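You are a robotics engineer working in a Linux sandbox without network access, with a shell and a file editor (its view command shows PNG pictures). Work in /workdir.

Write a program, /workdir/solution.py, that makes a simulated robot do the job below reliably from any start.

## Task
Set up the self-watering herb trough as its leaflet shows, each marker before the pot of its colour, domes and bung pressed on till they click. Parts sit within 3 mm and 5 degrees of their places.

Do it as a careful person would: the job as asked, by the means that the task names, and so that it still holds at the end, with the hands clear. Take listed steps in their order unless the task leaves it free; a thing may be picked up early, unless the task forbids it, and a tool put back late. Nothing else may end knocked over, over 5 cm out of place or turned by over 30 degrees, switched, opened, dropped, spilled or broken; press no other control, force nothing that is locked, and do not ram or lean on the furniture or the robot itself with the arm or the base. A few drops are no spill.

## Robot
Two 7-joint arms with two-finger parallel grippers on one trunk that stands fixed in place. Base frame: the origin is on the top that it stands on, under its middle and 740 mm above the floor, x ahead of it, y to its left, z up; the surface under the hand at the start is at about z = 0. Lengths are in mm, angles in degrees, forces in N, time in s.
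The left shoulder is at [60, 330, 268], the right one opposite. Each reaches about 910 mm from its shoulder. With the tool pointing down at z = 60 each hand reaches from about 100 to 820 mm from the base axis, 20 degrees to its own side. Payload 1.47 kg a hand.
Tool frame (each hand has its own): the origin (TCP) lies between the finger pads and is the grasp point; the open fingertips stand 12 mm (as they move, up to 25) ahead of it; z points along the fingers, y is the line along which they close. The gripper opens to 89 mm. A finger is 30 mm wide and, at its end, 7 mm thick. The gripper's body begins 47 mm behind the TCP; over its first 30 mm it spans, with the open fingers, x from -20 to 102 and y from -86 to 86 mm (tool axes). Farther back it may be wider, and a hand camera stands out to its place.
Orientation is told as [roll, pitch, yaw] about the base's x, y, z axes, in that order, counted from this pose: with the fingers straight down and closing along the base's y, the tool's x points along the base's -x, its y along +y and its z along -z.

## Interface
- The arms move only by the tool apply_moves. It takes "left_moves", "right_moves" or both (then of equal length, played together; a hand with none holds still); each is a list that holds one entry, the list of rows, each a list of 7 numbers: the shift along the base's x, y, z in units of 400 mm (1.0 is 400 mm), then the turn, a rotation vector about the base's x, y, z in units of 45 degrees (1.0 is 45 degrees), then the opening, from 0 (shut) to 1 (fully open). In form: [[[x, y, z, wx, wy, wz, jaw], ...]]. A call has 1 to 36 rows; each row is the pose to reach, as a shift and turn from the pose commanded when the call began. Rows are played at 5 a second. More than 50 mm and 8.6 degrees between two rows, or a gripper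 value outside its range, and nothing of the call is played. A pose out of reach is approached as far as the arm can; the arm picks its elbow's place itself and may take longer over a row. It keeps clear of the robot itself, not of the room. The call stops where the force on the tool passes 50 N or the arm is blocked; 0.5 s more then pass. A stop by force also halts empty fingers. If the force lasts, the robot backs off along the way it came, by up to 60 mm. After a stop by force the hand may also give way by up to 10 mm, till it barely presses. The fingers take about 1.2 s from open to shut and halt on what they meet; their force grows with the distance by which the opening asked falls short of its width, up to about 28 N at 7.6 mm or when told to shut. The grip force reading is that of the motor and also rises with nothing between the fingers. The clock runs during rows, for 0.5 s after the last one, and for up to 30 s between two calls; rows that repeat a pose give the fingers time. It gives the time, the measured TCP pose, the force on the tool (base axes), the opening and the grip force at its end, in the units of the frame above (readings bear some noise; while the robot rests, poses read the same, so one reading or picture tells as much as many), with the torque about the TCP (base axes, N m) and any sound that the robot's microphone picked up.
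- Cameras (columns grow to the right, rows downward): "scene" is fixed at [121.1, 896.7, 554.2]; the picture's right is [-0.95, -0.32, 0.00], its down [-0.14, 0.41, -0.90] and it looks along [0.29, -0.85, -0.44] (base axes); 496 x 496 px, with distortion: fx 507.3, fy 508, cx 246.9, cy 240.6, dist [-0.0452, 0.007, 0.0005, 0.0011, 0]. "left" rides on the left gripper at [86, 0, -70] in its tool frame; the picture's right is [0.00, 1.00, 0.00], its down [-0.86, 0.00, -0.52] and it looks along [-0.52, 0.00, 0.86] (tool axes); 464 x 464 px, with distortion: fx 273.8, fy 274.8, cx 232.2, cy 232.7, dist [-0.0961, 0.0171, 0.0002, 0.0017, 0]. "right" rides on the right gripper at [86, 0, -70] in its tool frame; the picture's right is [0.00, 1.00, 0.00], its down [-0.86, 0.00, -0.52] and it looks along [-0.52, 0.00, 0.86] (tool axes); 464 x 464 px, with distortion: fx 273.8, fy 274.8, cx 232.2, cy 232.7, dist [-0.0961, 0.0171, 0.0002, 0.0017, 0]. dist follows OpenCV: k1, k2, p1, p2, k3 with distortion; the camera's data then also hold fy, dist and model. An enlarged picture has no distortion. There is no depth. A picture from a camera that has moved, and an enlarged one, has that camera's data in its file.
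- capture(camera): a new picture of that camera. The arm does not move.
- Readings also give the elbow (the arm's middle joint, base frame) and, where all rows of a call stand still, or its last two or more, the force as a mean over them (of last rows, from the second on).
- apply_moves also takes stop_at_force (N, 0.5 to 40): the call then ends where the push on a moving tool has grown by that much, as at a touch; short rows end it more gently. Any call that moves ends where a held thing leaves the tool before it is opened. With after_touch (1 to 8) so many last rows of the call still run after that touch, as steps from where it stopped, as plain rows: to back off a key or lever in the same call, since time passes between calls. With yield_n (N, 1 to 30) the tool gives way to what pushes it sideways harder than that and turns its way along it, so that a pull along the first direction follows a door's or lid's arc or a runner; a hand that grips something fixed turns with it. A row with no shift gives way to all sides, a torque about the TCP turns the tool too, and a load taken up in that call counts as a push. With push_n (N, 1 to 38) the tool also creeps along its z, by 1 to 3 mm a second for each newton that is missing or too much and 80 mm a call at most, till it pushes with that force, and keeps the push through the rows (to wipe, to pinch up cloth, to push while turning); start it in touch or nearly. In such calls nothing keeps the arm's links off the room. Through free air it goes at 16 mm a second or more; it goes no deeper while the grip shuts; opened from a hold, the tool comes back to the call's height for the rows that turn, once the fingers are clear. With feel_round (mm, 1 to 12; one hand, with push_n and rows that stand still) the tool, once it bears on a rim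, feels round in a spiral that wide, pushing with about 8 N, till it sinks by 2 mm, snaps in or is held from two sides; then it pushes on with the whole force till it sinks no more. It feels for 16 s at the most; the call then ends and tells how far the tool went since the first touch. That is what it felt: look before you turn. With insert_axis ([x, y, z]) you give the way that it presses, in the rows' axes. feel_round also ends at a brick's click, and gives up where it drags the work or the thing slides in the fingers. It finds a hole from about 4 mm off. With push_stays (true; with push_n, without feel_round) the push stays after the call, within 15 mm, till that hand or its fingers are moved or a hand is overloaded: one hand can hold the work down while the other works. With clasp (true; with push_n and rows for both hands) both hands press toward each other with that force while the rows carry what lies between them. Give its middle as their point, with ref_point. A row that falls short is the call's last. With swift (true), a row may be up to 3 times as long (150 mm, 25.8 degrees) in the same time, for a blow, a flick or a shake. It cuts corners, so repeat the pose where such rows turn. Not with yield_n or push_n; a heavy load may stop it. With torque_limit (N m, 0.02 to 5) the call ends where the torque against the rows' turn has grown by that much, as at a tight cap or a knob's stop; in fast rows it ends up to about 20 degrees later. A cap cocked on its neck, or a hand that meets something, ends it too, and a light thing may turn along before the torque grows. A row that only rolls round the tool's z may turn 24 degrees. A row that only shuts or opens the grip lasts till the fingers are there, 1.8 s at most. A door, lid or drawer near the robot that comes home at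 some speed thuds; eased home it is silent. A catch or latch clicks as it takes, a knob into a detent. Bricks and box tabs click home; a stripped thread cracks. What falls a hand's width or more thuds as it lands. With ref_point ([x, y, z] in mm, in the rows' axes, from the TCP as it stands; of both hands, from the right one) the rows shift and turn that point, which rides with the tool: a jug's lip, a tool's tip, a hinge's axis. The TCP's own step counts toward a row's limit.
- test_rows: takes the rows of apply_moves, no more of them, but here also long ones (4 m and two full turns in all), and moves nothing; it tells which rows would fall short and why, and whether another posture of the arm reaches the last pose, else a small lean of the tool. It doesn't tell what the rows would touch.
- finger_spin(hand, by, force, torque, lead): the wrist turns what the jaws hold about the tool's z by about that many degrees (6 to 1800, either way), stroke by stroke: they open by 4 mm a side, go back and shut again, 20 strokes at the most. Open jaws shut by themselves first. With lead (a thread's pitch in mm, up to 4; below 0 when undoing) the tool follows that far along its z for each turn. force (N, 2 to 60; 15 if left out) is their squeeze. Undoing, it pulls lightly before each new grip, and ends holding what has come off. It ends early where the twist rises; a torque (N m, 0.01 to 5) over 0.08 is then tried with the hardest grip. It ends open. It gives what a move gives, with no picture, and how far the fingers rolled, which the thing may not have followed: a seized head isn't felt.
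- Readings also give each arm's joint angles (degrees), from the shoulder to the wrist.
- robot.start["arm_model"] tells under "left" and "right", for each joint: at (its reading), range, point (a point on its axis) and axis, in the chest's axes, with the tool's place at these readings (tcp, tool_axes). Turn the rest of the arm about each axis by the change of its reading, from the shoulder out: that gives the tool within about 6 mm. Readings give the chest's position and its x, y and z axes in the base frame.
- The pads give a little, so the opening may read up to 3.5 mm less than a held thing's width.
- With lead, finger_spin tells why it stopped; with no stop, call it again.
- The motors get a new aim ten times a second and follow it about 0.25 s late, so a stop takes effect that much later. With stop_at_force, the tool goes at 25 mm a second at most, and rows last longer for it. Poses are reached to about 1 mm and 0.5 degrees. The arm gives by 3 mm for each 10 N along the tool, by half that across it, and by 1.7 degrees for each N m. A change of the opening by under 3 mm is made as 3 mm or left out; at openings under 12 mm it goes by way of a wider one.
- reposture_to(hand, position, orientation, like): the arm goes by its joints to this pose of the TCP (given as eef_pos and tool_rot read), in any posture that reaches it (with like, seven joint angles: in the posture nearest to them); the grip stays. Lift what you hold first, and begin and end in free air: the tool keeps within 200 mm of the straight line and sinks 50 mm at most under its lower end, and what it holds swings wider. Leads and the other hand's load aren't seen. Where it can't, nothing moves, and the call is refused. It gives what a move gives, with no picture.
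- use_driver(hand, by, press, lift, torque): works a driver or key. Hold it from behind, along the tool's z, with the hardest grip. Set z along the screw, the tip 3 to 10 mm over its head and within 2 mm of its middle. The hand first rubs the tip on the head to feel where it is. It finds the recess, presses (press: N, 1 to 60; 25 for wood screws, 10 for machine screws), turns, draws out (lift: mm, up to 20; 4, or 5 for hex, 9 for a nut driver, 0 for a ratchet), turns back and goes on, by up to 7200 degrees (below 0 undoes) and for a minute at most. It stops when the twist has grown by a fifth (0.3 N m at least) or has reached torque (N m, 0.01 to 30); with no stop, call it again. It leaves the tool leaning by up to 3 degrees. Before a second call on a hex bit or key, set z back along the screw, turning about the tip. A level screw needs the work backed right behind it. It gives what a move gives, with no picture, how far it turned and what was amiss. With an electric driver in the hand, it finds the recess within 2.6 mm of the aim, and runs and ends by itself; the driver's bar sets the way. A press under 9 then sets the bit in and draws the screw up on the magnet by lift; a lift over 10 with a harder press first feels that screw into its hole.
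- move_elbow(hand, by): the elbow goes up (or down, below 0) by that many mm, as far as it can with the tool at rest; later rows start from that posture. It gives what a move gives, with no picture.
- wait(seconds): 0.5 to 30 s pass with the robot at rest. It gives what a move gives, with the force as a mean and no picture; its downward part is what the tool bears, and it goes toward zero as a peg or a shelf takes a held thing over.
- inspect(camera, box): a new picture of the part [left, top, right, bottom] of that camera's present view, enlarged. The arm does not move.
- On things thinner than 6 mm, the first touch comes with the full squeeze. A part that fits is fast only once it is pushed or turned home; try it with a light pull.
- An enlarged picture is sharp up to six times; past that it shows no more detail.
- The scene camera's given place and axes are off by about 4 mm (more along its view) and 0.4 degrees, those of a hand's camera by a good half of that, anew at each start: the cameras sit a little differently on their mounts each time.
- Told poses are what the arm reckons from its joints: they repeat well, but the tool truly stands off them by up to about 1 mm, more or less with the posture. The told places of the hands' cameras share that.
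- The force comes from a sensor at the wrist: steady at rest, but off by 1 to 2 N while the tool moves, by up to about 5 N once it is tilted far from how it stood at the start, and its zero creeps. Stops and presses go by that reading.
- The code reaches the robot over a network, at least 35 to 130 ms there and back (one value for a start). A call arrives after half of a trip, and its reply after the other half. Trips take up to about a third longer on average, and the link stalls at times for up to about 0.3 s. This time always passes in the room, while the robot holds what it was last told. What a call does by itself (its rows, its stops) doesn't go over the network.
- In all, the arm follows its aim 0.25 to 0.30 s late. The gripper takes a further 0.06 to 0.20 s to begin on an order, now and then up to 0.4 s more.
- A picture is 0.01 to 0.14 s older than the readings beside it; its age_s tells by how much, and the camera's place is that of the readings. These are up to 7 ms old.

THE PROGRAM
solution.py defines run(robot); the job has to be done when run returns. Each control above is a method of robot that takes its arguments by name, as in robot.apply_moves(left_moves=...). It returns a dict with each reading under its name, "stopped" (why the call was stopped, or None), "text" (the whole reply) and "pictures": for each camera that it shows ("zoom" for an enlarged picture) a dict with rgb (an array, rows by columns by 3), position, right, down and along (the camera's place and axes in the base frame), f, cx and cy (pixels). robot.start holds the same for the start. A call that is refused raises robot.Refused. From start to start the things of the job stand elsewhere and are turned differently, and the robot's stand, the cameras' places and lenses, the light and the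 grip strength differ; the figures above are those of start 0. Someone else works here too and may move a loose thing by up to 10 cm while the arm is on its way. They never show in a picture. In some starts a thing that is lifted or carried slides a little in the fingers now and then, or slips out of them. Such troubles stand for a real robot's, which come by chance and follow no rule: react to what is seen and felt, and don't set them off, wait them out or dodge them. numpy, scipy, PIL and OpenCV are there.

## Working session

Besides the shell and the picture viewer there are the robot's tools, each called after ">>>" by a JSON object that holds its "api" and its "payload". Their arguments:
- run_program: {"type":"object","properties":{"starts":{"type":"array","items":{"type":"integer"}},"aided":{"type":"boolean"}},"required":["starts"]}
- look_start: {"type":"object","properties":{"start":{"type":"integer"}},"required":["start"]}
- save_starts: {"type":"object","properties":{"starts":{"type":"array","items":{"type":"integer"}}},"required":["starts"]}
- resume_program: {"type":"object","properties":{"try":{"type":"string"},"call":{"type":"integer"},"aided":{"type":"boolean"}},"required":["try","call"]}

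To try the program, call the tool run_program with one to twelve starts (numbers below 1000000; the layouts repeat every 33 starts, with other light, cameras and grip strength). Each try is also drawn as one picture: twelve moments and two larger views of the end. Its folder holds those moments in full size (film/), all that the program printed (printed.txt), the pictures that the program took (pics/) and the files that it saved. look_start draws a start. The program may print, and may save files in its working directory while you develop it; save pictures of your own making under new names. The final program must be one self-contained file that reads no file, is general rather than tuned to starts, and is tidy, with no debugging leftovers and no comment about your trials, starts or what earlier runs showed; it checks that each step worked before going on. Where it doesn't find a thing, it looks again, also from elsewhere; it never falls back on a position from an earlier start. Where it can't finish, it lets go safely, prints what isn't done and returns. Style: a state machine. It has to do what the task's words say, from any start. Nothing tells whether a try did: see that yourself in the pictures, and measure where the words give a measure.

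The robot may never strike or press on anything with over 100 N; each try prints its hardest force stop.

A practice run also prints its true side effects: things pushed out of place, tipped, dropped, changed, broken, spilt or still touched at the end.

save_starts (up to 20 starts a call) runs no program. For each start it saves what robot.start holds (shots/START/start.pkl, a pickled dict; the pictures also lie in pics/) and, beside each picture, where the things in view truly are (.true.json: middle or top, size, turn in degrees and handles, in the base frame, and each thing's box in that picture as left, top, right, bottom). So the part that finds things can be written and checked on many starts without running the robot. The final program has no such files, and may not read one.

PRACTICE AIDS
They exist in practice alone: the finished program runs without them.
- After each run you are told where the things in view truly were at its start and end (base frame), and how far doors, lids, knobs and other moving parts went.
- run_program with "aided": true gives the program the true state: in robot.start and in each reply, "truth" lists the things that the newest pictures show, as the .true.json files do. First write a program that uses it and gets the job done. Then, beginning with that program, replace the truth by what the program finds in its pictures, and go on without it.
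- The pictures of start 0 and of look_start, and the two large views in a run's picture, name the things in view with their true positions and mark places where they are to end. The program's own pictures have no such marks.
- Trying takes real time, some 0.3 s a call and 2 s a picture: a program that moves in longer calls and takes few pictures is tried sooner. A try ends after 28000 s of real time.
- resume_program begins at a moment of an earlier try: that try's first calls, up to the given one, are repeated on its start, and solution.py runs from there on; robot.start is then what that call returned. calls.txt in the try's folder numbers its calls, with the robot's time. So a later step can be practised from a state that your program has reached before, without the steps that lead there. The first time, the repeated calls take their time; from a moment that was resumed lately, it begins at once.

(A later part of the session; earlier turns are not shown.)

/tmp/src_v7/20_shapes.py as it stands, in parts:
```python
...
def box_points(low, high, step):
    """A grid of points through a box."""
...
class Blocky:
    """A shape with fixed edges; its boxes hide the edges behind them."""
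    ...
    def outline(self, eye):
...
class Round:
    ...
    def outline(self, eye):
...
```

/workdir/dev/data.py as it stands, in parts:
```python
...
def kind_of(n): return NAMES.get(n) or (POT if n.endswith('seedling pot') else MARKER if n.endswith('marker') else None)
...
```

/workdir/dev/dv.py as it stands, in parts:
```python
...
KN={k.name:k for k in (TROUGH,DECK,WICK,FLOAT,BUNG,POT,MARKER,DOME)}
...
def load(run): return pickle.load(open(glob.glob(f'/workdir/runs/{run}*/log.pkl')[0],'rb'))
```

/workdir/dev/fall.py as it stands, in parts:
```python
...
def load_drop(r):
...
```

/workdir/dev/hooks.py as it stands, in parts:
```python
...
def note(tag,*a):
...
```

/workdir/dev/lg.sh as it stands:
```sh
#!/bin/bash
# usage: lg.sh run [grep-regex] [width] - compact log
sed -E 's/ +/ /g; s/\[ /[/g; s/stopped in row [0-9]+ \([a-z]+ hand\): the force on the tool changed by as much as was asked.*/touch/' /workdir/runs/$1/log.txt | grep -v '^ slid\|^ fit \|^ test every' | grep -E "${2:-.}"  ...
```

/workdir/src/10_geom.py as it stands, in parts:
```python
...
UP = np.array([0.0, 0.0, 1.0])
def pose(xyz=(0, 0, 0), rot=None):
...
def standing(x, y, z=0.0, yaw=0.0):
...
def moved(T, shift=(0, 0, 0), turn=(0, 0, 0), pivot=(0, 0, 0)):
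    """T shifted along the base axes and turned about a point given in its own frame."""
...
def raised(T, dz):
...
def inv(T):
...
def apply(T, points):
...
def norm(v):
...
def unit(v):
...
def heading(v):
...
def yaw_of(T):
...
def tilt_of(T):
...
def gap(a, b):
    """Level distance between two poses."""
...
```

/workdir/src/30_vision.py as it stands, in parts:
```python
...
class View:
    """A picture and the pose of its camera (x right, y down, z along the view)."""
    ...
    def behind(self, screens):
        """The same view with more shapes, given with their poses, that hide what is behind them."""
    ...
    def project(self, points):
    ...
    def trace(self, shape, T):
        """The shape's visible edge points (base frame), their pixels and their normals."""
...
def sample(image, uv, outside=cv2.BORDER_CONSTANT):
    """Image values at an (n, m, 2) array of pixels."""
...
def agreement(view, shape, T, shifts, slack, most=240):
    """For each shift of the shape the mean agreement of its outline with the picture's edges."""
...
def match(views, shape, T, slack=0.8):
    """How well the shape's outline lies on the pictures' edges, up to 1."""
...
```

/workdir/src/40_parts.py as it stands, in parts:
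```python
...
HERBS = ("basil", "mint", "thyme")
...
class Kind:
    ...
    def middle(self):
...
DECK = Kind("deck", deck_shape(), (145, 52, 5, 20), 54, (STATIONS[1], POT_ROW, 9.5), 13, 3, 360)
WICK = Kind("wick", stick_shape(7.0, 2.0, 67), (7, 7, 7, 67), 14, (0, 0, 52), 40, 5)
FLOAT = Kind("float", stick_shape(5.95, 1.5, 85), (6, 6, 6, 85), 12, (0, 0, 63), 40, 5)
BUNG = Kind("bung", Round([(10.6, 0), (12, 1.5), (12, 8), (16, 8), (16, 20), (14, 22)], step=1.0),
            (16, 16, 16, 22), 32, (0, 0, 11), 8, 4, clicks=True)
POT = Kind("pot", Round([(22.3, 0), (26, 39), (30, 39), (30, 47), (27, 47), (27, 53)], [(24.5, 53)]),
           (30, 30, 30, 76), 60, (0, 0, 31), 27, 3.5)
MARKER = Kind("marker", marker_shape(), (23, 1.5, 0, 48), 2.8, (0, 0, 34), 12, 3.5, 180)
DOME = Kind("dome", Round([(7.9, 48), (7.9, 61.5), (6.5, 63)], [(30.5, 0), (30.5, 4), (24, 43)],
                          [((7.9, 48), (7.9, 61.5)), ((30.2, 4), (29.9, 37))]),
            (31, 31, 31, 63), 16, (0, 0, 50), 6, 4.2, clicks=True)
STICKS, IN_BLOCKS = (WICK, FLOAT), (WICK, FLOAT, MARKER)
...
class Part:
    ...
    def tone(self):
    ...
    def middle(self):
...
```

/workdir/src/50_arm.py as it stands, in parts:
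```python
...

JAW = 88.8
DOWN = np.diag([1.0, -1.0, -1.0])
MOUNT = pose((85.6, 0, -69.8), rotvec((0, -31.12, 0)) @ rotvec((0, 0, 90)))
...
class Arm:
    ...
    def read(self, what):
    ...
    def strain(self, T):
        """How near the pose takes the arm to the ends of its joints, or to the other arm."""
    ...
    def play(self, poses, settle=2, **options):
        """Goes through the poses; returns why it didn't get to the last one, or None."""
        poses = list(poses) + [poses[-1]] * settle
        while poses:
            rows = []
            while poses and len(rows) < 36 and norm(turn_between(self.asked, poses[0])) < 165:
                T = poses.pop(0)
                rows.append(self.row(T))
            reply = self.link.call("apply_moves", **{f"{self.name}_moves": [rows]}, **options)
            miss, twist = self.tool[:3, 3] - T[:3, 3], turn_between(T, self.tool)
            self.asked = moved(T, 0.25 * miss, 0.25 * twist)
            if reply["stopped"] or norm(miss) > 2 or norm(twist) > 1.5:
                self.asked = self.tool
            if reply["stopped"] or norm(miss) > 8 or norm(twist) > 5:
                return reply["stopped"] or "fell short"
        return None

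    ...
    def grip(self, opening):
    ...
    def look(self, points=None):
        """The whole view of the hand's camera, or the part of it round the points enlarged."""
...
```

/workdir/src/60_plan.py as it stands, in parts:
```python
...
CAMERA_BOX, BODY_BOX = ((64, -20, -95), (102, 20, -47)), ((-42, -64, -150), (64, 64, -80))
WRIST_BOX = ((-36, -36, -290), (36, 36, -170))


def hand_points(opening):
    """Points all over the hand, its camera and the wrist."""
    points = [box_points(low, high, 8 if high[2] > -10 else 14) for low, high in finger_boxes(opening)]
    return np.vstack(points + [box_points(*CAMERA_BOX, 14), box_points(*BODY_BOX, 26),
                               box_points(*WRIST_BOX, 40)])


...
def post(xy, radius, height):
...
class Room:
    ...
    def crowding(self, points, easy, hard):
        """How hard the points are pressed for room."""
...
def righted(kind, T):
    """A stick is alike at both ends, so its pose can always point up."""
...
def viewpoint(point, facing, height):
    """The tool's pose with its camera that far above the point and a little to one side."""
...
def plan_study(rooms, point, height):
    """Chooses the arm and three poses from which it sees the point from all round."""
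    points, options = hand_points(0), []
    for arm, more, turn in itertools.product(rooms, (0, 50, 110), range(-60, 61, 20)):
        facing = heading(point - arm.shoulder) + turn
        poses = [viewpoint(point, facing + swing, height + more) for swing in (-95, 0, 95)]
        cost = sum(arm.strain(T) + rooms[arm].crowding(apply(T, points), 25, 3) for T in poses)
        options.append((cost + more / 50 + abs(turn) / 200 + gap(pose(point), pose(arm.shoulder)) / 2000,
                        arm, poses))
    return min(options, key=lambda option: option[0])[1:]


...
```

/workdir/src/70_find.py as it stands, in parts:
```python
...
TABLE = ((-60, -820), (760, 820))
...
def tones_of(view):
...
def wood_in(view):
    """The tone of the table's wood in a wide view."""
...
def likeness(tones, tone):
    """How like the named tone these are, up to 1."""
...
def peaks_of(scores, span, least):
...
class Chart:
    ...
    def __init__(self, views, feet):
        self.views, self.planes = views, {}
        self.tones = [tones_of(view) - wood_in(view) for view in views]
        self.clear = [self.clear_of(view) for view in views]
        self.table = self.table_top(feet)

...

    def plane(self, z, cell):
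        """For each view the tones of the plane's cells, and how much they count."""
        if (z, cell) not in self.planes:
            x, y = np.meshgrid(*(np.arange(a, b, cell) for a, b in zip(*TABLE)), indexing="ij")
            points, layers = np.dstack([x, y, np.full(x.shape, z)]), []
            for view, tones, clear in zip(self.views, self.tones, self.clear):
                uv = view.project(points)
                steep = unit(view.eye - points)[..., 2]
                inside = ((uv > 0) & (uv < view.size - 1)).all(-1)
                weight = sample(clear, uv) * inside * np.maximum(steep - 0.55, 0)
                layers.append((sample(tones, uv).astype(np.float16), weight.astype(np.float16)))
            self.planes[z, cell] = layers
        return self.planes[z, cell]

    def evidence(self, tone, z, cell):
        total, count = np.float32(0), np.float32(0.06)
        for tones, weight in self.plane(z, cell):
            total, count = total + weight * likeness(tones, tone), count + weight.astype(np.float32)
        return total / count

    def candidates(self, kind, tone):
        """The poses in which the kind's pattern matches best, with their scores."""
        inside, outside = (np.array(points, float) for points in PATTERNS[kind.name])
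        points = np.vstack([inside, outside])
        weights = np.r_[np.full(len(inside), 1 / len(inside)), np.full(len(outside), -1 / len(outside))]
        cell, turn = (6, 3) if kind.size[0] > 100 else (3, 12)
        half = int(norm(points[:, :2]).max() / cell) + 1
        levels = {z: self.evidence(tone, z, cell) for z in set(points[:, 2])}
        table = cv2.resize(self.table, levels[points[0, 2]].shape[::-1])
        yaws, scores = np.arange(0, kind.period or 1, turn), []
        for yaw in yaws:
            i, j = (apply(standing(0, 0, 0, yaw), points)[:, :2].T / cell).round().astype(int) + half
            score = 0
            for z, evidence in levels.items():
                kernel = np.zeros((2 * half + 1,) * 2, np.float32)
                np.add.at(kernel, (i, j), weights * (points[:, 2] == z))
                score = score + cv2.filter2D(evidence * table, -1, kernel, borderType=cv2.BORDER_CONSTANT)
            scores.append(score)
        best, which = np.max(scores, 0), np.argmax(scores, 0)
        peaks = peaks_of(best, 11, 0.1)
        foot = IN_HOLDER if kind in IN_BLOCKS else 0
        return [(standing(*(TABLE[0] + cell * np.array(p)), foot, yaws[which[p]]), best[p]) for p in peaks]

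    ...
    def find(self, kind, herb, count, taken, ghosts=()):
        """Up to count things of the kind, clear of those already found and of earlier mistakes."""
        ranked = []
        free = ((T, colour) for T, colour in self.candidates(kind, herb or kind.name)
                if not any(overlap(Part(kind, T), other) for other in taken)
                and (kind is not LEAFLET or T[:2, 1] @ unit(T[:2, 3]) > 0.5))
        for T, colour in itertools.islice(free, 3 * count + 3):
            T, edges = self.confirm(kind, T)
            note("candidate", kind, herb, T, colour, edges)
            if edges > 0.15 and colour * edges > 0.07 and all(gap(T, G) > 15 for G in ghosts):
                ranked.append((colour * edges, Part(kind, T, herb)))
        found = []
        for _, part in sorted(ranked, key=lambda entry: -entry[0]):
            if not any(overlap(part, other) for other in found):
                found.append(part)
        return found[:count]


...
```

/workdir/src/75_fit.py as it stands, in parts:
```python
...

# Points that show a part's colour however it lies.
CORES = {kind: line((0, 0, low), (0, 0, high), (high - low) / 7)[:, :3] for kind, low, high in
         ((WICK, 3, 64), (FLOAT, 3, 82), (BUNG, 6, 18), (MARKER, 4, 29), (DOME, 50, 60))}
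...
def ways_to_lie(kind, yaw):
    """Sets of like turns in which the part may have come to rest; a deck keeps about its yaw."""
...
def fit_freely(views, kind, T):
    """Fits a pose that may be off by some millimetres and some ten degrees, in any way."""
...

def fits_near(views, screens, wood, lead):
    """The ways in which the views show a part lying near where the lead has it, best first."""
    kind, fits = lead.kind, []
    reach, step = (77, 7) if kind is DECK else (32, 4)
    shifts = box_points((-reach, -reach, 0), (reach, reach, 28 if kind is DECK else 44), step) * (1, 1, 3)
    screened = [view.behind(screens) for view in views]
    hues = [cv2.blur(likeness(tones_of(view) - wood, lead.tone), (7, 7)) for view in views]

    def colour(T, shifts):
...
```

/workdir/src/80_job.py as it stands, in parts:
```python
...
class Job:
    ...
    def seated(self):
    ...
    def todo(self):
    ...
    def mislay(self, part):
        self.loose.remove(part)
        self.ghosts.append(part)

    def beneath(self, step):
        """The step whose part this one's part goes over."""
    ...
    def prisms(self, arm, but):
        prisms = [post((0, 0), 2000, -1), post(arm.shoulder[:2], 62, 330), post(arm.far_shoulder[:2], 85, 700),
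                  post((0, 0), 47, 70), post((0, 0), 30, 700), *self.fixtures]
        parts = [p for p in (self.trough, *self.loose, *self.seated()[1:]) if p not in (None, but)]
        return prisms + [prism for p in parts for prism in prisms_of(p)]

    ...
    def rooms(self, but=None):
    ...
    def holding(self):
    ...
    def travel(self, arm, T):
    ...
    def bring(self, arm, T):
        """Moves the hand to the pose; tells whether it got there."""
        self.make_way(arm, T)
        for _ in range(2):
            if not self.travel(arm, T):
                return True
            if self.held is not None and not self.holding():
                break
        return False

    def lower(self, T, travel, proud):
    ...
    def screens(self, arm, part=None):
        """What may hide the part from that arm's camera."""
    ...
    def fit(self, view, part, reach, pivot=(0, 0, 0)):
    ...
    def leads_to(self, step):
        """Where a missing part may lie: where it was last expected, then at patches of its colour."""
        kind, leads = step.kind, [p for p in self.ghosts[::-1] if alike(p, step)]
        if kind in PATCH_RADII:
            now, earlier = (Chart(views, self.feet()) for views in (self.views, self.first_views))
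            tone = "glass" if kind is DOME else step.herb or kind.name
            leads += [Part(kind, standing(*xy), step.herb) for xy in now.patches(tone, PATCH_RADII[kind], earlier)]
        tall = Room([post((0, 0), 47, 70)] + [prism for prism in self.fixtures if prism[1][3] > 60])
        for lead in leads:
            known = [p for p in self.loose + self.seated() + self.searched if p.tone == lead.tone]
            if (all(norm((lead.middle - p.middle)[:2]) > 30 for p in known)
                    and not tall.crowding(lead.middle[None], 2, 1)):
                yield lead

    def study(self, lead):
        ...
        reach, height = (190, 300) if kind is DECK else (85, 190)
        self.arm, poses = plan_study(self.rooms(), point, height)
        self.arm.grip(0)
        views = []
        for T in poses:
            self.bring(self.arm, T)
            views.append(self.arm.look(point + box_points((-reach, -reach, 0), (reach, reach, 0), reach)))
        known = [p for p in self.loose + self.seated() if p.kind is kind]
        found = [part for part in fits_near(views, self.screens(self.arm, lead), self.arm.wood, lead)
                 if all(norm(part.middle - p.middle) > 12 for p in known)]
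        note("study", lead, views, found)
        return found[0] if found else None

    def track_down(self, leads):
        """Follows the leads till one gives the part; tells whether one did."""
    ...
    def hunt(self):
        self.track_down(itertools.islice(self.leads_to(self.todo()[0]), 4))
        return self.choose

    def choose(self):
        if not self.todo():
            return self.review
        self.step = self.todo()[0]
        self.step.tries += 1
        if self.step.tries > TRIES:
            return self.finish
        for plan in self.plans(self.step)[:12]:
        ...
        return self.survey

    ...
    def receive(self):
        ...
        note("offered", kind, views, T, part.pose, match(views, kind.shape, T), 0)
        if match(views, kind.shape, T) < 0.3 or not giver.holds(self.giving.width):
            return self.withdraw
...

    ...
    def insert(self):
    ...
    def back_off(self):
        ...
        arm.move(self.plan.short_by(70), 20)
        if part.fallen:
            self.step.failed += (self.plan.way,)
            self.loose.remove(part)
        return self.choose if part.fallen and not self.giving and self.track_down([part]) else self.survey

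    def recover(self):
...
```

```bash
cd /workdir; cp -r src /tmp/src_v8; python - <<'E'
import re
p='src/70_find.py'; s=open(p).read()
a=s.index('    def plane(self'); b=s.index('    def candidates(')
s=s[:a]+'''    def evidence(self, tone, z, cell):
        """For each cell of the plane at that height, how far the views agree that it has the tone."""
        if (tone, z, cell) not in self.cache:
            x, y = np.meshgrid(*(np.arange(a, b, cell) for a, b in zip(*TABLE)), indexing="ij")
            points, total, count = np.dstack([x, y, np.full(x.shape, z)]), 0, 0.06
            for view, tones, clear in zip(self.views, self.tones, self.clear):
                uv = view.project(points)
                steep = np.maximum(unit(view.eye - points)[..., 2] - 0.55, 0)
                weight = steep * sample(clear, uv) * ((uv > 0) & (uv < view.size - 1)).all(-1)
                total, count = total + weight * likeness(sample(tones, uv), tone), count + weight
            self.cache[tone, z, cell] = (total / count).astype(np.float32)
        return self.cache[tone, z, cell]

'''+s[b:]
s=s.replace("self.views, self.planes = views, {}","self.views, self.cache = views, {}")
s=s.replace("all(gap(T, G) > 15 for G in ghosts)","all(gap(T, G) > 40 for G in ghosts)")
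open(p,'w').write(s)
p='src/75_fit.py'; s=open(p).read()
a=s.index('def fits_near(')
s=s[:a]+'''def colour_spots(views, hues, lead):
    """The lead's place, and the two near it where all the views show the most of the part's colour."""
    spots, ticks = [lead.middle[:2]], np.arange(-96, 97, 4)
    grid = np.dstack(np.meshgrid(ticks, ticks, [0], indexing="ij")).astype(float) + (*spots[0], 0)
    shown = np.max([np.prod([sample(hue, view.project(grid + z * UP)) for view, hue in zip(views, hues)], 0)
                    for z in range(2, 140, 6)], 0)
    for peak in peaks_of(cv2.GaussianBlur(shown, (0, 0), 2), 9, 0.02):
        if len(spots) < 3 and all(np.abs(grid[peak][:2] - spot).max() > 16 for spot in spots):
            spots.append(grid[peak][:2])
    return spots


def fits_near(views, screens, wood, lead):
    """The ways in which the views show a part lying near where the lead has it, best first."""
    kind, fits = lead.kind, []
    reach, step = (77, 7) if kind is DECK else (32, 4)
    shifts = box_points((-reach, -reach, 0), (reach, reach, 28 if kind is DECK else 44), step) * (1, 1, 3)
    screened = [view.behind(screens) for view in views]
    hues = [cv2.blur(likeness(tones_of(view) - wood, lead.tone), (7, 7)) for view in views]
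    spots = [lead.middle[:2]] if kind is DECK else colour_spots(views, hues, lead)

    def colour(T, shifts):
        core = apply(T, CORES[kind]) + shifts[:, None]
        return np.mean([sample(hue, view.project(core)) for view, hue in zip(views, hues)], (0, 2))

    for spot, turns in itertools.product(spots, ways_to_lie(kind, yaw_of(lead.pose))):
        rough = []
        for turn in turns:
            T = pose((*spot, 4), turn) @ pose(-kind.middle)
            edges = sum(agreement(view, kind.shape, T, shifts, step / 2.5, 64)[0] for view in views)
            scores = edges * (0.5 + colour(T, shifts))
            rough.append((scores.max(), moved(T, shifts[scores.argmax()])))
        for _, T in sorted(rough, key=lambda entry: -entry[0])[:3]:
            T = fit_freely(screened, kind, T)
            shown = sum(len(view.trace(kind.shape, T)[0]) for view in screened)
            whole = sum(len(kind.shape.outline(apply(inv(T), view.eye))) for view in views)
            edges = match(screened, kind.shape, T) * min(1, 2.2 * shown / whole)
            hue, lowest = colour(T, np.zeros((1, 3)))[0], apply(T, kind.shape.edges[:, :3])[:, 2].min()
            note("fit", kind, T, edges, hue, lowest)
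            if lowest > -4 and edges > 0.42 and (hue > 0.15 or kind is DOME):
                fits.append((edges * (0.5 + hue), righted(kind, raised(T, -lowest) if lowest < 2.5 else T)))
    return [Part(kind, T, lead.herb, fallen=True) for _, T in sorted(fits, key=lambda fit: -fit[0])]
'''
open(p,'w').write(s)
E
cat > /tmp/t7.py <<'E'
import sys; sys.path.insert(0,"/workdir/dev")
from fall import *
# every fit, labelled true/false
out=[]; cur=[]
dv.note=lambda tag,*a: cur.append(a) if tag=='fit' else None
def go(tag,V,wood,lead,tr):
    cur.clear(); c=time.time(); fits_near(V,[],wood,lead); k=lead.kind
    tt=[t for t in tr if kind_of(t['name']) is k and lead.herb in t['name']]
    T_,F_=[],[]
    for _,T,e,h,low in cur:
        if low<=-4: continue
        m=apply(T,k.middle); d=min([norm(m-t['centre']) for t in tt]+[999])
        t=min(tt,key=lambda t:norm(m-t['centre'])) if tt else None
        dt=t and (abs(abs(tilt_of(T)-90)-abs(t['tilt']-90)) if k in STICKS else abs(tilt_of(T)-t['tilt']))
        (T_ if d<5 and dt<7 else F_ if d>25 else []).append((round(e*(.5+h),2),round(e,2),round(h,2),m.round(),round(tilt_of(T))))
    near=min([norm((lead.middle-t['centre'])[:2]) for t in tt]+[999])
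    print(tag,k.name,f'near {near:.0f}','T',max(T_,key=lambda x:x[0])[:3] if T_ else None,'F',max(F_,key=lambda x:x[0]) if F_ else None,round(time.time()-c),flush=True)
rng=np.random.default_rng(1)
if sys.argv[1]=='a':
  for r in ['027_start0','027_start1','027_start3']:
    D=load_drop(r); wood=np.median([wood_in(v) for v in D['views']],0)
    for i,(t0,V,tr) in enumerate(D['close']):
        k=kind_of(t0['name']); herb=next((h for h in HERBS if h in t0['name']),'')
        t=min([t for t in tr if t['name']==t0['name']],key=lambda t:norm(np.array(t['centre'])-t0['centre']))
        if k is not DECK: go(f"{r[-1]}.{i} t{t['tilt']}",V,wood,Part(k,standing(*(np.array(t['centre'][:2])+rng.uniform(-1,1,2)*55)),herb),tr)
else:
  for l in load('033_start32'):
    if l['tag']=='study' and l['n'] in (3,12,23,50,67,104,114,117,28):
        V=[View(p,c,[(Blocky([],[(a-.3,b+.3) for a,b in s]),t) for s,t in sc]) for p,c,sc in l['views']]; mid=apply(l['lead'],KN[l['kind']].middle)
        for k,herb in ((WICK,''),(FLOAT,''),(BUNG,''),(POT,'mint'),(MARKER,'basil'),(DOME,'')):
            if k.name==l['kind'] or l['n'] in (3,12,50,114): go(f"#{l['n']}",V,l['wood'],Part(k,standing(*mid[:2]),herb),l['truth'])
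E
export OMP_NUM_THREADS=1 OPENBLAS_NUM_THREADS=1; (python /tmp/t7.py a > /tmp/o_a.txt 2>&1 &) ; timeout 560 python /tmp/t7.py b > /tmp/o_b.txt 2>&1; cat /tmp/o_a.txt /tmp/o_b.txt | sed -E 's/np\.float(64|32)//g; s/array//; s/ +/ /g'
```

```text
0.0 t90 wick near 50 T ((1.2), (0.81), (0.99)) F ((0.28), (0.3), (0.44), ([385., -87., 58.]), 88) 30
0.1 t90 wick near 63 T ((0.96), (0.71), (0.86)) F ((0.34), (0.33), (0.53), ([382., -58., 94.]), 45) 29
0.2 t79 pot near 22 T ((0.71), (0.73), (0.48)) F None 37
0.3 t90 marker near 37 T ((0.94), (0.89), (0.56)) F None 24
0.4 t90 wick near 52 T ((1.2), (0.82), (0.97)) F ((0.17), (0.23), (0.27), ([419., 215., 53.]), 48) 19
0.5 t90 marker near 28 T ((1.15), (0.9), (0.79)) F None 22
0.6 t90 float near 37 T ((0.63), (0.58), (0.59)) F ((0.42), (0.4), (0.54), ([321., -71., 83.]), 41) 17
0.7 t133 dome near 22 T ((0.42), (0.59), (0.21)) F ((0.11), (0.2), (0.02), ([ 405., -223., 59.]), 6) 33
0.8 t116 dome near 42 T ((0.52), (0.54), (0.47)) F ((0.32), (0.33), (0.48), ([314., -46., 38.]), 116) 35
1.0 t90 wick near 42 T ((1.23), (0.82), (1.0)) F ((0.53), (0.58), (0.42), ([210., 351., 24.]), 90) 28
1.1 t79 pot near 37 T ((0.74), (0.68), (0.59)) F None 35
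1.2 t90 marker near 53 T ((1.16), (0.78), (0.98)) F None 22
1.3 t90 wick near 56 T ((1.02), (0.7), (0.95)) F ((0.16), (0.31), (0.01), ([333., 429., 118.]), 14) 16
1.4 t79 pot near 25 T ((0.62), (0.71), (0.37)) F None 18
1.5 t90 marker near 64 T ((0.89), (0.89), (0.5)) F ((0.22), (0.3), (0.22), ([268., -87., 57.]), 89) 19
1.6 t103 wick near 42 T ((1.21), (0.81), (1.0)) F ((0.36), (0.33), (0.59), ([252., 144., 38.]), 10) 25
1.7 t79 pot near 33 T ((0.73), (0.74), (0.49)) F None 33
1.8 t90 float near 48 T ((0.8), (0.64), (0.75)) F ((0.53), (0.54), (0.5), ([543., 172., 5.]), 91) 17
1.9 t133 dome near 51 T ((0.37), (0.64), (0.08)) F ((0.15), (0.29), (0.01), ([499., -46., 65.]), 21) 34
#3 wick near 278 T None F ((0.44), (0.36), (0.73), ([ 342., -281., 60.]), 87) 33
#3 float near 264 T None F ((0.2), (0.4), (0.0), ([ 322., -196., 109.]), 88) 11
#3 bung near 191 T None F ((0.28), (0.42), (0.18), ([ 353., -149., 54.]), 24) 5
#3 pot near 477 T None F ((0.26), (0.36), (0.23), ([ 314., -226., 131.]), 106) 37
#3 marker near 456 T None F ((0.18), (0.35), (0.0), ([ 322., -155., 106.]), 16) 13
#3 dome near 156 T None F ((0.25), (0.48), (0.01), ([ 399., -151., 33.]), 164) 20
#12 wick near 138 T None F ((0.5), (0.46), (0.57), ([391., -64., 47.]), 90) 25
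#12 float near 245 T None F ((0.25), (0.5), (0.0), ([392., -73., 47.]), 90) 7
#12 bung near 286 T None F ((0.31), (0.34), (0.41), ([306., -73., 39.]), 18) 11
#12 pot near 382 T None F ((0.44), (0.77), (0.07), ([360., -73., 43.]), 0) 11
#12 marker near 551 T None F ((0.22), (0.44), (0.0), ([376., -52., 53.]), 88) 9
#12 dome near 202 T None F ((0.23), (0.45), (0.02), ([360., -69., 68.]), 14) 14
#23 wick near 64 T ((1.19), (0.8), (1.0)) F ((0.54), (0.44), (0.75), ([224., 49., 26.]), 44) 17
#28 wick near 26 T ((1.21), (0.8), (1.0)) F ((0.52), (0.37), (0.9), ([563., 26., 8.]), 90) 28
#50 wick near 250 T None F ((0.46), (0.39), (0.7), ([ 377., -263., 65.]), 43) 23
#50 float near 34 T ((0.52), (0.53), (0.48)) F ((0.47), (0.43), (0.6), ([ 361., -294., 77.]), 0) 15
#50 bung near 68 T ((1.08), (0.72), (1.0)) F ((0.34), (0.33), (0.54), ([ 295., -223., 41.]), 167) 10
#50 pot near 628 T None F ((0.18), (0.3), (0.09), ([ 383., -292., 63.]), 78) 10
#50 marker near 306 T None F ((0.26), (0.51), (0.0), ([ 384., -295., 61.]), 15) 9
#50 dome near 191 T None F ((0.15), (0.3), (0.01), ([ 357., -286., 44.]), 102) 15
#67 pot near 250 T None F ((0.03), (0.06), (0.0), ([318., 286., 129.]), 83) 12
#104 dome near 23 T ((0.97), (0.66), (0.97)) F ((0.23), (0.16), (0.95), ([ 536., -188., 55.]), 85) 37
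#114 wick near 132 T None F ((0.32), (0.37), (0.35), ([ 304., -156., 83.]), 87) 25
#114 float near 150 T None F ((0.17), (0.34), (0.0), ([ 282., -199., 42.]), 74) 9
#114 bung near 124 T None F ((0.3), (0.3), (0.5), ([305., -66., 41.]), 90) 12
#114 pot near 87 T ((0.65), (0.82), (0.3)) F ((0.19), (0.27), (0.21), ([ 293., -187., 40.]), 77) 33
#114 marker near 108 T None F ((0.33), (0.65), (0.0), ([ 297., -147., 73.]), 13) 22
#114 dome near 132 T None F ((0.05), (0.09), (0.02), ([ 304., -178., 41.]), 133) 17
#117 dome near 211 T None F ((0.14), (0.28), (0.0), ([144., 8., 27.]), 118) 15
```

```bash
cd /workdir; python - <<'E'
def sub(p,*pairs):
    s=open(p).read()
    for a,b in pairs:
        assert s.count(a)==1,(p,a,s.count(a)); s=s.replace(a,b)
    open(p,'w').write(s)
open('/workdir/dev/ed.py','w').write('''def sub(p,*pairs):
    p='/workdir/src/'+p+'.py'; s=open(p).read()
    for a,b in pairs:
        assert s.count(a)==1,(p,a,s.count(a)); s=s.replace(a,b)
    open(p,'w').write(s)
''')
sub('src/75_fit.py',
("""            if lowest > -4 and edges > 0.42 and (hue > 0.15 or kind is DOME):
                fits.append((edges * (0.5 + hue), righted(kind, raised(T, -lowest) if lowest < 2.5 else T)))
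""","""            score = edges * (0.5 + hue)
            if lowest > -4 and edges > 0.42 and score > LEAST_SCORES[kind] and (hue > 0.15 or kind is DOME):
                fits.append((score, righted(kind, raised(T, -lowest) if lowest < 2.5 else T)))
"""),
("""
# Points that show a part's colour""","""LEAST_SCORES = {DECK: 0.55, WICK: 0.7, FLOAT: 0.4, BUNG: 0.55, POT: 0.45, MARKER: 0.55, DOME: 0.3}

# Points that show a part's colour"""),
("def colour_spots(","""def clash(a, b):
    \"\"\"Whether two parts would lie in one another.\"\"\"
    along = np.linspace(0.3, 1.7, 8)[:, None] if a.kind is b.kind else np.ones((1, 1))
    A, B = (apply(p.pose, along * p.kind.middle) for p in (a, b))
    return DECK not in (a.kind, b.kind) and norm(A[:, None] - B).min() < 0.55 * (a.kind.size[1] + b.kind.size[1]) + 2


def colour_spots("""))
sub('src/60_plan.py',
('''    """Chooses the arm and three poses from which it sees the point from all round."""
    points, options = hand_points(0), []
    for arm, more, turn in itertools.product(rooms, (0, 50, 110), range(-60, 61, 20)):
        facing = heading(point - arm.shoulder) + turn
        poses = [viewpoint(point, facing + swing, height + more) for swing in (-95, 0, 95)]
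        cost = sum(arm.strain(T) + rooms[arm].crowding(apply(T, points), 25, 3) for T in poses)
        options.append((cost + more / 50 + abs(turn) / 200 + gap(pose(point), pose(arm.shoulder)) / 2000,
                        arm, poses))
    return min(options, key=lambda option: option[0])[1:]
''','''    """The cost, the arm and three poses from which it sees the point from all round."""
    points, options = hand_points(0), []
    for arm, more, turn, swing in itertools.product(rooms, (0, 50, 110), range(-60, 61, 20), (95, 55)):
        facing = heading(point - arm.shoulder) + turn
        poses = [viewpoint(point, facing + side * swing, height + more) for side in (-1, 0, 1)]
        cost = sum(arm.strain(T) + rooms[arm].crowding(apply(T, points), 25, 8) for T in poses)
        cost += more / 50 + abs(turn) / 200 - swing / 10 + gap(pose(point), pose(arm.shoulder)) / 2000
        options.append((cost, arm, poses))
    return min(options, key=lambda option: option[0])
'''),
("def hand_points(opening):","BEYOND_TABLE = standing(1270, 0), (500, 2000, 0, 1000)\n\n\ndef hand_points(opening):"),
("WRIST_BOX = ((-36, -36, -290), (36, 36, -170))\n\n\n","WRIST_BOX = ((-36, -36, -290), (36, 36, -170))\n"),
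)
sub('src/80_job.py',
("        self.ghosts.append(part)\n","        self.ghosts.append(part)\n        self.fixtures = [(T, size) for T, size in self.fixtures if gap(T, part.pose) > 6]\n"),
("post((0, 0), 30, 700), *self.fixtures]","post((0, 0), 30, 700), BEYOND_TABLE, *self.fixtures]"),
("""        for _ in range(2):
            if not self.travel(arm, T):
                return True
            if self.held is not None and not self.holding():
                break
        return False
""","""        stopped = self.travel(arm, T)
        if stopped == FELL_SHORT and (self.held is None or self.holding()):
            stopped = self.travel(arm, T)
        return not stopped
"""),
("""        tall = Room([post((0, 0), 47, 70)] + [prism for prism in self.fixtures if prism[1][3] > 60])
""","""        tall = Room([post((0, 0), 47, 70), *(prism for prism in self.fixtures if prism[1][3] > 60)])
"""),
("""                    and not tall.crowding(lead.middle[None], 2, 1)):""","""                    and 0 < lead.middle[0] < 680 and not tall.crowding(lead.middle[None], 2, 1)):"""),
("""        self.arm, poses = plan_study(self.rooms(), point, height)
        self.arm.grip(0)
        views = []
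        for T in poses:
            self.bring(self.arm, T)
            views.append(self.arm.look(point + box_points((-reach, -reach, 0), (reach, reach, 0), reach)))
        known = [p for p in self.loose + self.seated() if p.kind is kind]
        found = [part for part in fits_near(views, self.screens(self.arm, lead), self.arm.wood, lead)
                 if all(norm(part.middle - p.middle) > 12 for p in known)]
""","""        cost, arm, poses = plan_study(self.rooms(), point, height)
        if cost > 50:
            return None
        self.arm, views = arm, []
        arm.grip(0)
        for T in poses:
            if not self.bring(arm, T) and norm((arm.tool - T)[:3, 3]) > 40:
                return None
            views.append(arm.look(point + box_points((-reach, -reach, 0), (reach, reach, 0), reach)))
        found = [part for part in fits_near(views, self.screens(arm, lead), arm.wood, lead)
                 if not any(clash(part, other) for other in self.loose + self.seated())]
"""),
("""        self.track_down(itertools.islice(self.leads_to(self.todo()[0]), 4))
""","""        step = self.todo()[0]
        if not self.track_down(itertools.islice(self.leads_to(step), 4)):
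            step.tries += 2
"""),
("if match(views, kind.shape, T) < 0.3 or","if match(views, kind.shape, T) < 0.38 or"),
("""        if part.fallen:
            self.step.failed += (self.plan.way,)
            self.loose.remove(part)
        return self.choose if part.fallen and not self.giving and self.track_down([part]) else self.survey
""","""        if not part.fallen and self.step.tries == 1:
            return self.survey
        self.step.failed += (self.plan.way,)
        self.mislay(part)
        return self.choose if not self.giving and self.track_down([part]) else self.survey
"""),
)
sub('src/50_arm.py',('return reply["stopped"] or "fell short"','return reply["stopped"] or FELL_SHORT'),("JAW = 88.8\n",'JAW, FELL_SHORT = 88.8, "fell short"\n'))
E
(echo "CHANCE=dict(deck=.3,wick=.4,float=.8,bung=.8,pot=.3,marker=.3,dome=.2); FRAC=(0.05,1)"; cat dev/slip.py) > /tmp/x4.py; dev/build.sh 1 0 /tmp/x4.py
```

```text
(no output)
```

>>> {"api": "run_program", "payload": {"starts": [0,1,3], "aided": true}}

```text
start 0: the program ran to its end; ended at 4780 s after 2160 calls; force stops 0; side effects: none; picture: runs/034_start0/film.png
truly, at the start (base frame, mm): stoneware trough middle [341.0, 26.0, 27.0], turned -91.0 degrees; trough deck middle [480.0, 25.0, 10.0], turned -90.0 degrees; wick stick middle [181.0, 304.0, 39.0], turned -82.0 degrees; basil seedling pot middle [440.0, 335.0, 38.0], turned 117.0 degrees; basil marker middle [202.0, -347.0, 29.0], turned -78.0 degrees; wick stick middle [188.0, 254.0, 39.0], turned -82.0 degrees; mint seedling pot middle [567.0, 421.0, 38.0], turned -94.0 degrees; mint marker middle [170.0, -190.0, 29.0], turned -78.0 degrees; wick stick middle [195.0, 205.0, 39.0], turned -82.0 degrees; thyme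 seedling pot middle [193.0, 14.0, 38.0], turned 31.0 degrees; thyme marker middle [186.0, -268.0, 29.0], turned -78.0 degrees; level float middle [202.0, 155.0, 48.0], turned -82.0 degrees; seedling dome middle [339.0, -506.0, 32.0], turned -49.0 degrees; seedling dome middle [289.0, -384.0, 32.0], turned 27.0 degrees; seedling dome middle [568.0, -304.0, 32.0], turned -156.0 degrees; filler bung middle [425.0, -175.0, 11.0], turned -22.0 degrees
truly, at the end (base frame, mm): stoneware trough middle [341.0, 26.0, 27.0], turned -91.0 degrees; trough deck middle [341.0, 27.0, 50.0], turned -91.0 degrees; basil seedling pot middle [358.0, 129.0, 86.0], turned 88.0 degrees; basil marker middle [303.0, 130.0, 72.0], turned 89.0 degrees; wick stick middle [356.0, 51.0, 42.0], turned -102.0 degrees; mint seedling pot middle [320.0, 16.0, 77.0], turned 85.0 degrees; mint marker middle [170.0, -190.0, 29.0], turned -78.0 degrees; thyme seedling pot middle [354.0, -35.0, 90.0], turned 15.0 degrees; thyme marker middle [222.0, -248.0, 10.0], turned -1.0 degrees; level float middle [222.0, 9.0, 6.0], turned -1.0 degrees; seedling dome middle [430.0, 142.0, 26.0], turned 134.0 degrees; seedling dome middle [358.0, 129.0, 128.0], turned 104.0 degrees; seedling dome middle [363.0, 69.0, 90.0], turned -82.0 degrees; filler bung middle [318.0, -89.0, 51.0], turned -98.0 degrees
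The herb trough is set up.
|de |wi |wi |wi |fl DROP0.3 carry>check_grip check_grip>recover LYING( float,[222, 9, 6],90) study+ recover>choose choose>survey incomplete incomplete survey>hunt study+ choose>survey incomplete incomplete survey>hunt study+ choose>survey incomplete incomplete survey>hunt study+ choose>survey incomplete incomplete survey>hunt study+ choose>survey incomplete incomplete survey>hunt study+ choose>survey incomplete incomplete survey>hunt study+ choose>finish FAILED finish>choose |bu DROP0.7 carry>check_grip check_grip>recover study+ recover>choose |bu |bpo |mpo DROP0.9 carry>check_grip check_grip>recover LYING(ng pot,[320, 20, 77],89) study+ recover>choose choose>survey incomplete incomplete survey>hunt study+ choose>survey incomplete incomplete survey>hunt study+ choose>survey incomplete incomplete survey>hunt study+ choose>survey incomplete incomplete survey>hunt study+ choose>survey incomplete incomplete survey>hunt study+ choose>survey incomplete incomplete survey>hunt study+ choose>finish FAILED finish>choose |tpo feel |bma choose>survey incomplete incomplete survey>hunt study+ choose>survey incomplete incomplete survey>hunt study+ choose>survey incomplete incomplete survey>hunt study+ choose>survey incomplete incomplete survey>hunt study+ choose>survey incomplete incomplete survey>hunt study+ choose>survey incomplete incomplete survey>hunt study+ choose>survey incomplete incomplete survey>hunt study+ choose>finish FAILED finish>choose |tma(c4) DROP0.2 carry>check_grip check_grip>recover LYING(marker,[222, -248, 10],86) study- recover>survey incomplete incomplete survey>hunt choose>survey incomplete incomplete survey>hunt choose>survey incomplete incomplete survey>hunt choose>finish FAILED finish>choose |do |do LYING(g dome,[430, 142, 26],132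) study- verify>survey incomplete incomplete survey>hunt study+ |do LYING(g dome,[363, 69, 90],61) study- verify>survey incomplete incomplete survey>hunt study- study- choose>survey incomplete incomplete survey>hunt study+ choose>survey incomplete incomplete survey>hunt study+ choose>survey incomplete incomplete survey>hunt study+ choose>finish FAILED finish>choose choose>survey incomplete incomplete survey>hunt choose>survey incomplete incomplete survey>hunt choose>survey incomplete incomplete survey>hunt choose>finish FAILED finish>choose leans [0] real 4792

start 1: the program ran to its end; ended at 841 s after 447 calls; force stops 0; side effects: none; picture: runs/034_start1/film.png
truly, at the start (base frame, mm): stoneware trough middle [213.0, 65.0, 27.0], turned -91.0 degrees; trough deck middle [399.0, -7.0, 10.0], turned -87.0 degrees; wick stick middle [222.0, 428.0, 39.0], turned -110.0 degrees; basil seedling pot middle [383.0, 353.0, 38.0], turned -4.0 degrees; basil marker middle [282.0, -326.0, 29.0], turned -79.0 degrees; wick stick middle [205.0, 381.0, 39.0], turned -110.0 degrees; mint seedling pot middle [309.0, 500.0, 38.0], turned 163.0 degrees; mint marker middle [252.0, -169.0, 29.0], turned -79.0 degrees; wick stick middle [188.0, 334.0, 39.0], turned -110.0 degrees; thyme seedling pot middle [387.0, 215.0, 38.0], turned -64.0 degrees; thyme marker middle [267.0, -247.0, 29.0], turned -79.0 degrees; level float middle [172.0, 287.0, 48.0], turned -110.0 degrees; seedling dome middle [493.0, -236.0, 32.0], turned -129.0 degrees; seedling dome middle [424.0, -422.0, 32.0], turned 20.0 degrees; filler bung middle [375.0, -209.0, 11.0], turned 7.0 degrees; herb trough leaflet middle [646.0, 75.0, 133.0], turned -90.0 degrees
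truly, at the end (base frame, mm): stoneware trough middle [213.0, 65.0, 27.0], turned -91.0 degrees; trough deck middle [214.0, 66.0, 50.0], turned -91.0 degrees; wick stick middle [229.0, 167.0, 42.0], turned 174.0 degrees; basil seedling pot middle [230.0, 167.0, 86.0], turned -50.0 degrees; basil marker middle [176.0, 169.0, 72.0], turned -91.0 degrees; wick stick middle [228.0, 89.0, 42.0], turned 174.0 degrees; mint seedling pot middle [229.0, 89.0, 86.0], turned 72.0 degrees; mint marker middle [175.0, 91.0, 72.0], turned -91.0 degrees; wick stick middle [227.0, 11.0, 42.0], turned -164.0 degrees; thyme seedling pot middle [228.0, 10.0, 86.0], turned -117.0 degrees; thyme marker middle [173.0, 13.0, 72.0], turned -91.0 degrees; level float middle [239.0, -53.0, 51.0], turned 83.0 degrees; seedling dome middle [493.0, -236.0, 32.0], turned -129.0 degrees; seedling dome middle [448.0, -375.0, 32.0], turned 27.0 degrees; seedling dome middle [37.0, -217.0, 32.0], turned -136.0 degrees; filler bung middle [191.0, -50.0, 51.0], turned 10.0 degrees
k+1:k+2]] or [arm.asked]); arm.grip(jaw)
                                         ~~~~~~~~^^^^^^^^^^^^^^^^^^^^^^^^^^^^^^^^^^^^^^^^^^^^^^^^^^^^^^^^^^^^^^^^^^^^^^^^^^^^^^^^^
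  File "solution.py", line 2089, in play
    poses=list(poses); s=self.tool; r=_play(self,poses,settle,**o); l=self.link.last
                                      ~~~~~^^^^^^^^^^^^^^^^^^^^^^^
  File "solution.py", line 677, in play
    reply = self.link.call("apply_moves", **{f"{self.name}_moves": [rows]}, **options)
  File "solution.py", line 558, in call
    self.last = getattr(self.robot, control)(**arguments)
                ~~~~~~~~~~~~~~~~~~~~~~~~~~~~^^^^^^^^^^^^^
           ~~~~~~~~~~~~^^
Refused: row 1 steps farther than a row can; nothing moved

|de |wi |wi |wi DROP0.2 carry>check_grip check_grip>recover study+ recover>choose |wi |fl DROP0.8 carry>check_grip check_grip>recover LYING( float,[342, -105, 6],90) study+ recover>choose |fl lift>offer |fl |bu DROP0.5 carry>check_grip check_grip>recover study+ recover>choose |bu |bpo |mpo |tpo slide7/1 |bma [stopped in row 4 (right hand): the held thing left the tool;] lift>check_grip check_grip>recover study+ recover>choose |bma |mma lean5/6 verify>choose |mma |tma |do [stopped in row 5 (right hand): the held thing left the tool;] DROP0.6 leans [0, 0, 0] real 797

start 3: the program ran to its end; ended at 3422 s after 1532 calls; force stops 0; side effects: none; picture: runs/034_start3/film.png
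truly, at the start (base frame, mm): stoneware trough middle [338.0, 84.0, 27.0], turned -91.0 degrees; trough deck middle [480.0, 75.0, 10.0], turned -90.0 degrees; wick stick middle [267.0, 432.0, 39.0], turned -74.0 degrees; basil seedling pot middle [199.0, 536.0, 38.0], turned -96.0 degrees; basil marker middle [302.0, -314.0, 29.0], turned -76.0 degrees; wick stick middle [281.0, 384.0, 39.0], turned -74.0 degrees; mint seedling pot middle [485.0, 504.0, 38.0], turned 72.0 degrees; mint marker middle [263.0, -159.0, 29.0], turned -76.0 degrees; wick stick middle [294.0, 336.0, 39.0], turned -74.0 degrees; thyme marker middle [282.0, -237.0, 29.0], turned -76.0 degrees; level float middle [308.0, 288.0, 48.0], turned -74.0 degrees; seedling dome middle [422.0, -173.0, 32.0], turned -174.0 degrees; seedling dome middle [42.0, -161.0, 32.0], turned -53.0 degrees; seedling dome middle [433.0, -419.0, 32.0], turned 13.0 degrees; filler bung middle [252.0, -405.0, 11.0], turned -124.0 degrees; wick block middle [287.0, 360.0, 11.0], turned -74.0 degrees
truly, at the end (base frame, mm): stoneware trough middle [338.0, 84.0, 27.0], turned -91.0 degrees; trough deck middle [339.0, 84.0, 50.0], turned -91.0 degrees; wick stick middle [314.0, 172.0, 55.0], turned -16.0 degrees; basil seedling pot middle [356.0, 186.0, 86.0], turned 171.0 degrees; basil marker middle [301.0, 187.0, 72.0], turned -91.0 degrees; mint seedling pot middle [354.0, 108.0, 86.0], turned -16.0 degrees; mint marker middle [310.0, 13.0, 55.0], turned -74.0 degrees; thyme seedling pot middle [354.0, 29.0, 86.0], turned -30.0 degrees; thyme marker middle [299.0, 31.0, 72.0], turned -91.0 degrees; level float middle [364.0, -34.0, 51.0], turned -105.0 degrees; seedling dome middle [356.0, 186.0, 128.0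], turned -146.0 degrees; seedling dome middle [354.0, 108.0, 128.0], turned -84.0 degrees; seedling dome middle [367.0, -568.0, 15.0], turned 62.0 degrees; filler bung middle [316.0, -31.0, 51.0], turned 97.0 degrees
The herb trough is set up.
|de |wi DROP0.7 carry>check_grip check_grip>recover LYING( stick,[313, 172, 55],90) study+ recover>choose |wi |wi DROP0.1 carry>check_grip check_grip>recover LYING( stick,[408, 265, 7],90) study- recover>survey incomplete incomplete survey>hunt study+ |wi lift>offer |wi LYING( stick,[354, 108, 137],180) LYING( stick,[353, 108, 89],180) LYING( stick,[354, 108, 42],180) choose>survey incomplete incomplete survey>hunt study+ choose>survey incomplete incomplete survey>hunt study+ choose>survey incomplete incomplete survey>hunt study+ choose>survey incomplete incomplete survey>hunt study+ choose>survey incomplete incomplete survey>hunt study+ choose>survey incomplete incomplete survey>hunt study+ choose>survey incomplete incomplete survey>hunt study+ choose>finish FAILED finish>choose |fl |bu DROP0.2 carry>check_grip check_grip>recover LYING(r bung,[427, -343, 16],90) study+ recover>choose |bu lift>offer |bu(c4) locate>survey survey>withdraw withdraw>check_grip check_grip>offer |bu(c4) |bpo slide4/0 |mpo DROP0.9 carry>check_grip check_grip>recover study+ recover>choose |mpo |tpo locate>survey |tpo |bma DROP0.1 carry>check_grip check_grip>recover LYING(marker,[360, -261, 2],90) study+ recover>choose |bma lift>offer |bma |mma DROP0.6 carry>check_grip check_grip>recover study- recover>survey incomplete incomplete survey>hunt choose>survey incomplete incomplete survey>hunt choose>survey incomplete incomplete survey>hunt choose>finish FAILED finish>choose |tma LYING(marker,[310, 13, 55],76) |do |do DROP0.1 carry>check_grip check_grip>recover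 LYING(g dome,[367, -568, 15],173) study- recover>survey incomplete incomplete survey>hunt study+ |do take>back_off study- back_off>survey incomplete incomplete survey>hunt study- |do choose>survey incomplete incomplete survey>hunt choose>survey incomplete incomplete survey>hunt choose>survey incomplete incomplete survey>hunt study- choose>finish FAILED finish>choose leans [0, 33, 0] real 3477
```

```bash
cd /workdir; for r in 034_start0 034_start3; do dev/lg.sh $r 'study' 150 | awk '{k=$2 $9 $10; if(!(k in s)){s[k]=1; print}}' | head -24; done; cat dev/ovs.py
```

```text
 study float #33 near [275.4 41.6 130.6] -> [223.4 7.9 9.2] TRUE err [1.4 -1.1 3.2] tilt 85.3/90 tilt 85
 study float #34 near [223.4 7.9 9.2] -> [221.2 7.8 6.3] TRUE err [-0.8 -1.2 0.3] tilt 89.5/90 tilt 90
 study float #35 near [221.2 7.8 6.3] -> [221.3 7.9 6.1] TRUE err [-0.7 -1.1 0.1] tilt 89.8/90 tilt 90
 study float #36 near [221.3 7.9 6.1] -> [221.1 7.9 6.1] TRUE err [-0.9 -1.1 0.1] tilt 89.7/90 tilt 90
 study float #37 near [221.1 7.9 6.1] -> [221.4 7.6 6. ] TRUE err [-0.6 -1.4 -0. ] tilt 90.0/90 tilt 90
 study float #38 near [221.4 7.6 6. ] -> [221.4 7.7 6.1] TRUE err [-0.6 -1.3 0.1] tilt 89.8/90 tilt 90
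 study float #39 near [221.4 7.7 6.1] -> [221.3 7.8 6.2] TRUE err [-0.7 -1.2 0.2] tilt 89.7/90 tilt 90
 study bung #42 near [336.7 -100.9 114.5] -> [365.6 -72.9 58.6] TRUE err [-0.4 1.1 -0.4] tilt 0.3/0 tilt 0
 study pot #59 near [355.1 49.4 248. ] -> [319. 19. 77.4] TRUE err [-1. -1. 0.4] tilt 89.5/89 tilt 90
 study pot #60 near [319. 19. 77.4] -> [318.6 19.4 77. ] TRUE err [-1.4 -0.6 -0. ] tilt 88.9/89 tilt 89
 study pot #61 near [318.6 19.4 77. ] -> [318.4 19.3 77.1] TRUE err [-1.6 -0.7 0.1] tilt 88.7/89 tilt 89
 study pot #62 near [318.4 19.3 77.1] -> [318.6 19.2 76.8] TRUE err [-1.4 -0.8 -0.2] tilt 88.8/89 tilt 89
 study pot #63 near [318.6 19.2 76.8] -> [318.7 19. 77.5] TRUE err [-1.3 -1. 0.5] tilt 88.8/89 tilt 89
 study pot #64 near [318.7 19. 77.5] -> [318.5 19.2 76.9] TRUE err [-1.5 -0.8 -0.1] tilt 88.6/89 tilt 89
 study marker #78 near [167.5 -191.6 29. ] -> [170.2 -189.7 29. ] TRUE err [0.2 0.3 0. ] tilt 0.5/0 tilt 0
 study marker #79 near [170.2 -189.7 29. ] -> [170. -189.6 28.4] TRUE err [-0. 0.4 -0.6] tilt 0.2/0 tilt 0
 study marker #80 near [170. -189.6 28.4] -> [170. -189.5 28.8] TRUE err [0. 0.5 -0.2] tilt 0.2/0 tilt 0
 study marker #81 near [170. -189.5 28.8] -> [170. -189.7 28.6] TRUE err [0. 0.3 -0.4] tilt 0.2/0 tilt 0
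 study marker #82 near [170. -189.7 28.6] -> [170.1 -189.7 28.5] TRUE err [0.1 0.3 -0.5] tilt 0.2/0 tilt 0
 study marker #83 near [170.1 -189.7 28.5] -> [170.1 -189.6 28.8] TRUE err [0.1 0.4 -0.2] tilt 0.2/0 tilt 0
 study marker #86 near [208.6 -241.1 170.4] ->
 study dome #101 near [355.1 51.9 125.9] ->
 study dome #102 near [441. 143. 31.5] -> [429.8 140.6 25.8] TRUE err [-0.2 -1.4 -0.2] tilt 131.5/132 tilt 132
 study dome #113 near [429.8 140.6 25.8] -> [429.9 140.4 25.9] TRUE err [-0.1 -1.6 -0.1] tilt 131.7/132 tilt 132
 study wick #9 near [350.3 186.4 143.6] -> [314.4 171.9 54.5] TRUE err [1.4 -0.1 -0.5] tilt 89.2/90 tilt 89
 study wick #20 near [326.2 318.9 143.2] ->
 study wick #21 near [417. 275. 33.5] -> [408.9 265.5 7.2] TRUE err [0.9 0.5 0.2] tilt 89.6/90 tilt 90
 study wick #32 near [314.4 171.9 54.5] -> [314.7 172.4 54.8] TRUE err [0.7 0.4 -0.2] tilt 89.4/90 tilt 89
 study wick #33 near [314.7 172.4 54.8] -> [314.7 172.5 55.3] TRUE err [0.7 0.5 0.3] tilt 89.7/90 tilt 90
 study wick #35 near [314.7 172.5 54.7] -> [314.7 172.7 55.1] TRUE err [0.7 0.7 0.1] tilt 89.9/90 tilt 90
 study wick #36 near [314.7 172.7 55.1] -> [314.8 172.6 54.8] TRUE err [0.8 0.6 -0.2] tilt 89.6/90 tilt 90
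 study wick #38 near [314.7 172.4 55.2] -> [314.6 172.5 55.3] TRUE err [0.6 0.5 0.3] tilt 89.5/90 tilt 90
 study bung #49 near [330.1 -314.1 92.1] -> [427.4 -342.9 16. ] TRUE err [0.4 0.1 0. ] tilt 89.9/90 tilt 90
 study pot #71 near [352.7 107.4 190.9] -> [355.4 107.8 86.8] TRUE err [0.4 -0.2 0.8] tilt 0.0/0 tilt 0
 study marker #89 near [325.3 -286. 205. ] -> [360.1 -260.9 1.7] TRUE err [0.1 0.1 -0.3] tilt 89.3/90 tilt 89
 study marker #98 near [307.7 37.3 168.7] ->
 study dome #113 near [453.7 -382. 241.1] ->
 study dome #114 near [366. -541. 31.5] -> [372.1 -564.8 71.9] TRUE err [5.1 3.2 56.9] tilt 5.1/173 tilt 5
import sys,cv2,numpy as np
r=sys.argv[1]; ims=[cv2.resize(cv2.imread(f'/workdir/runs/{r}/ov_{int(n):03d}.jpg'),(400,400)) for n in sys.argv[2:]]
c=4 if len(ims)>6 else 3 if len(ims)>4 else len(ims)
ims+=[ims[0]*0]*(-len(ims)%c)
cv2.imwrite('/tmp/a.png',np.vstack([np.hstack(ims[i:i+c]) for i in range(0,len(ims),c)]))
```

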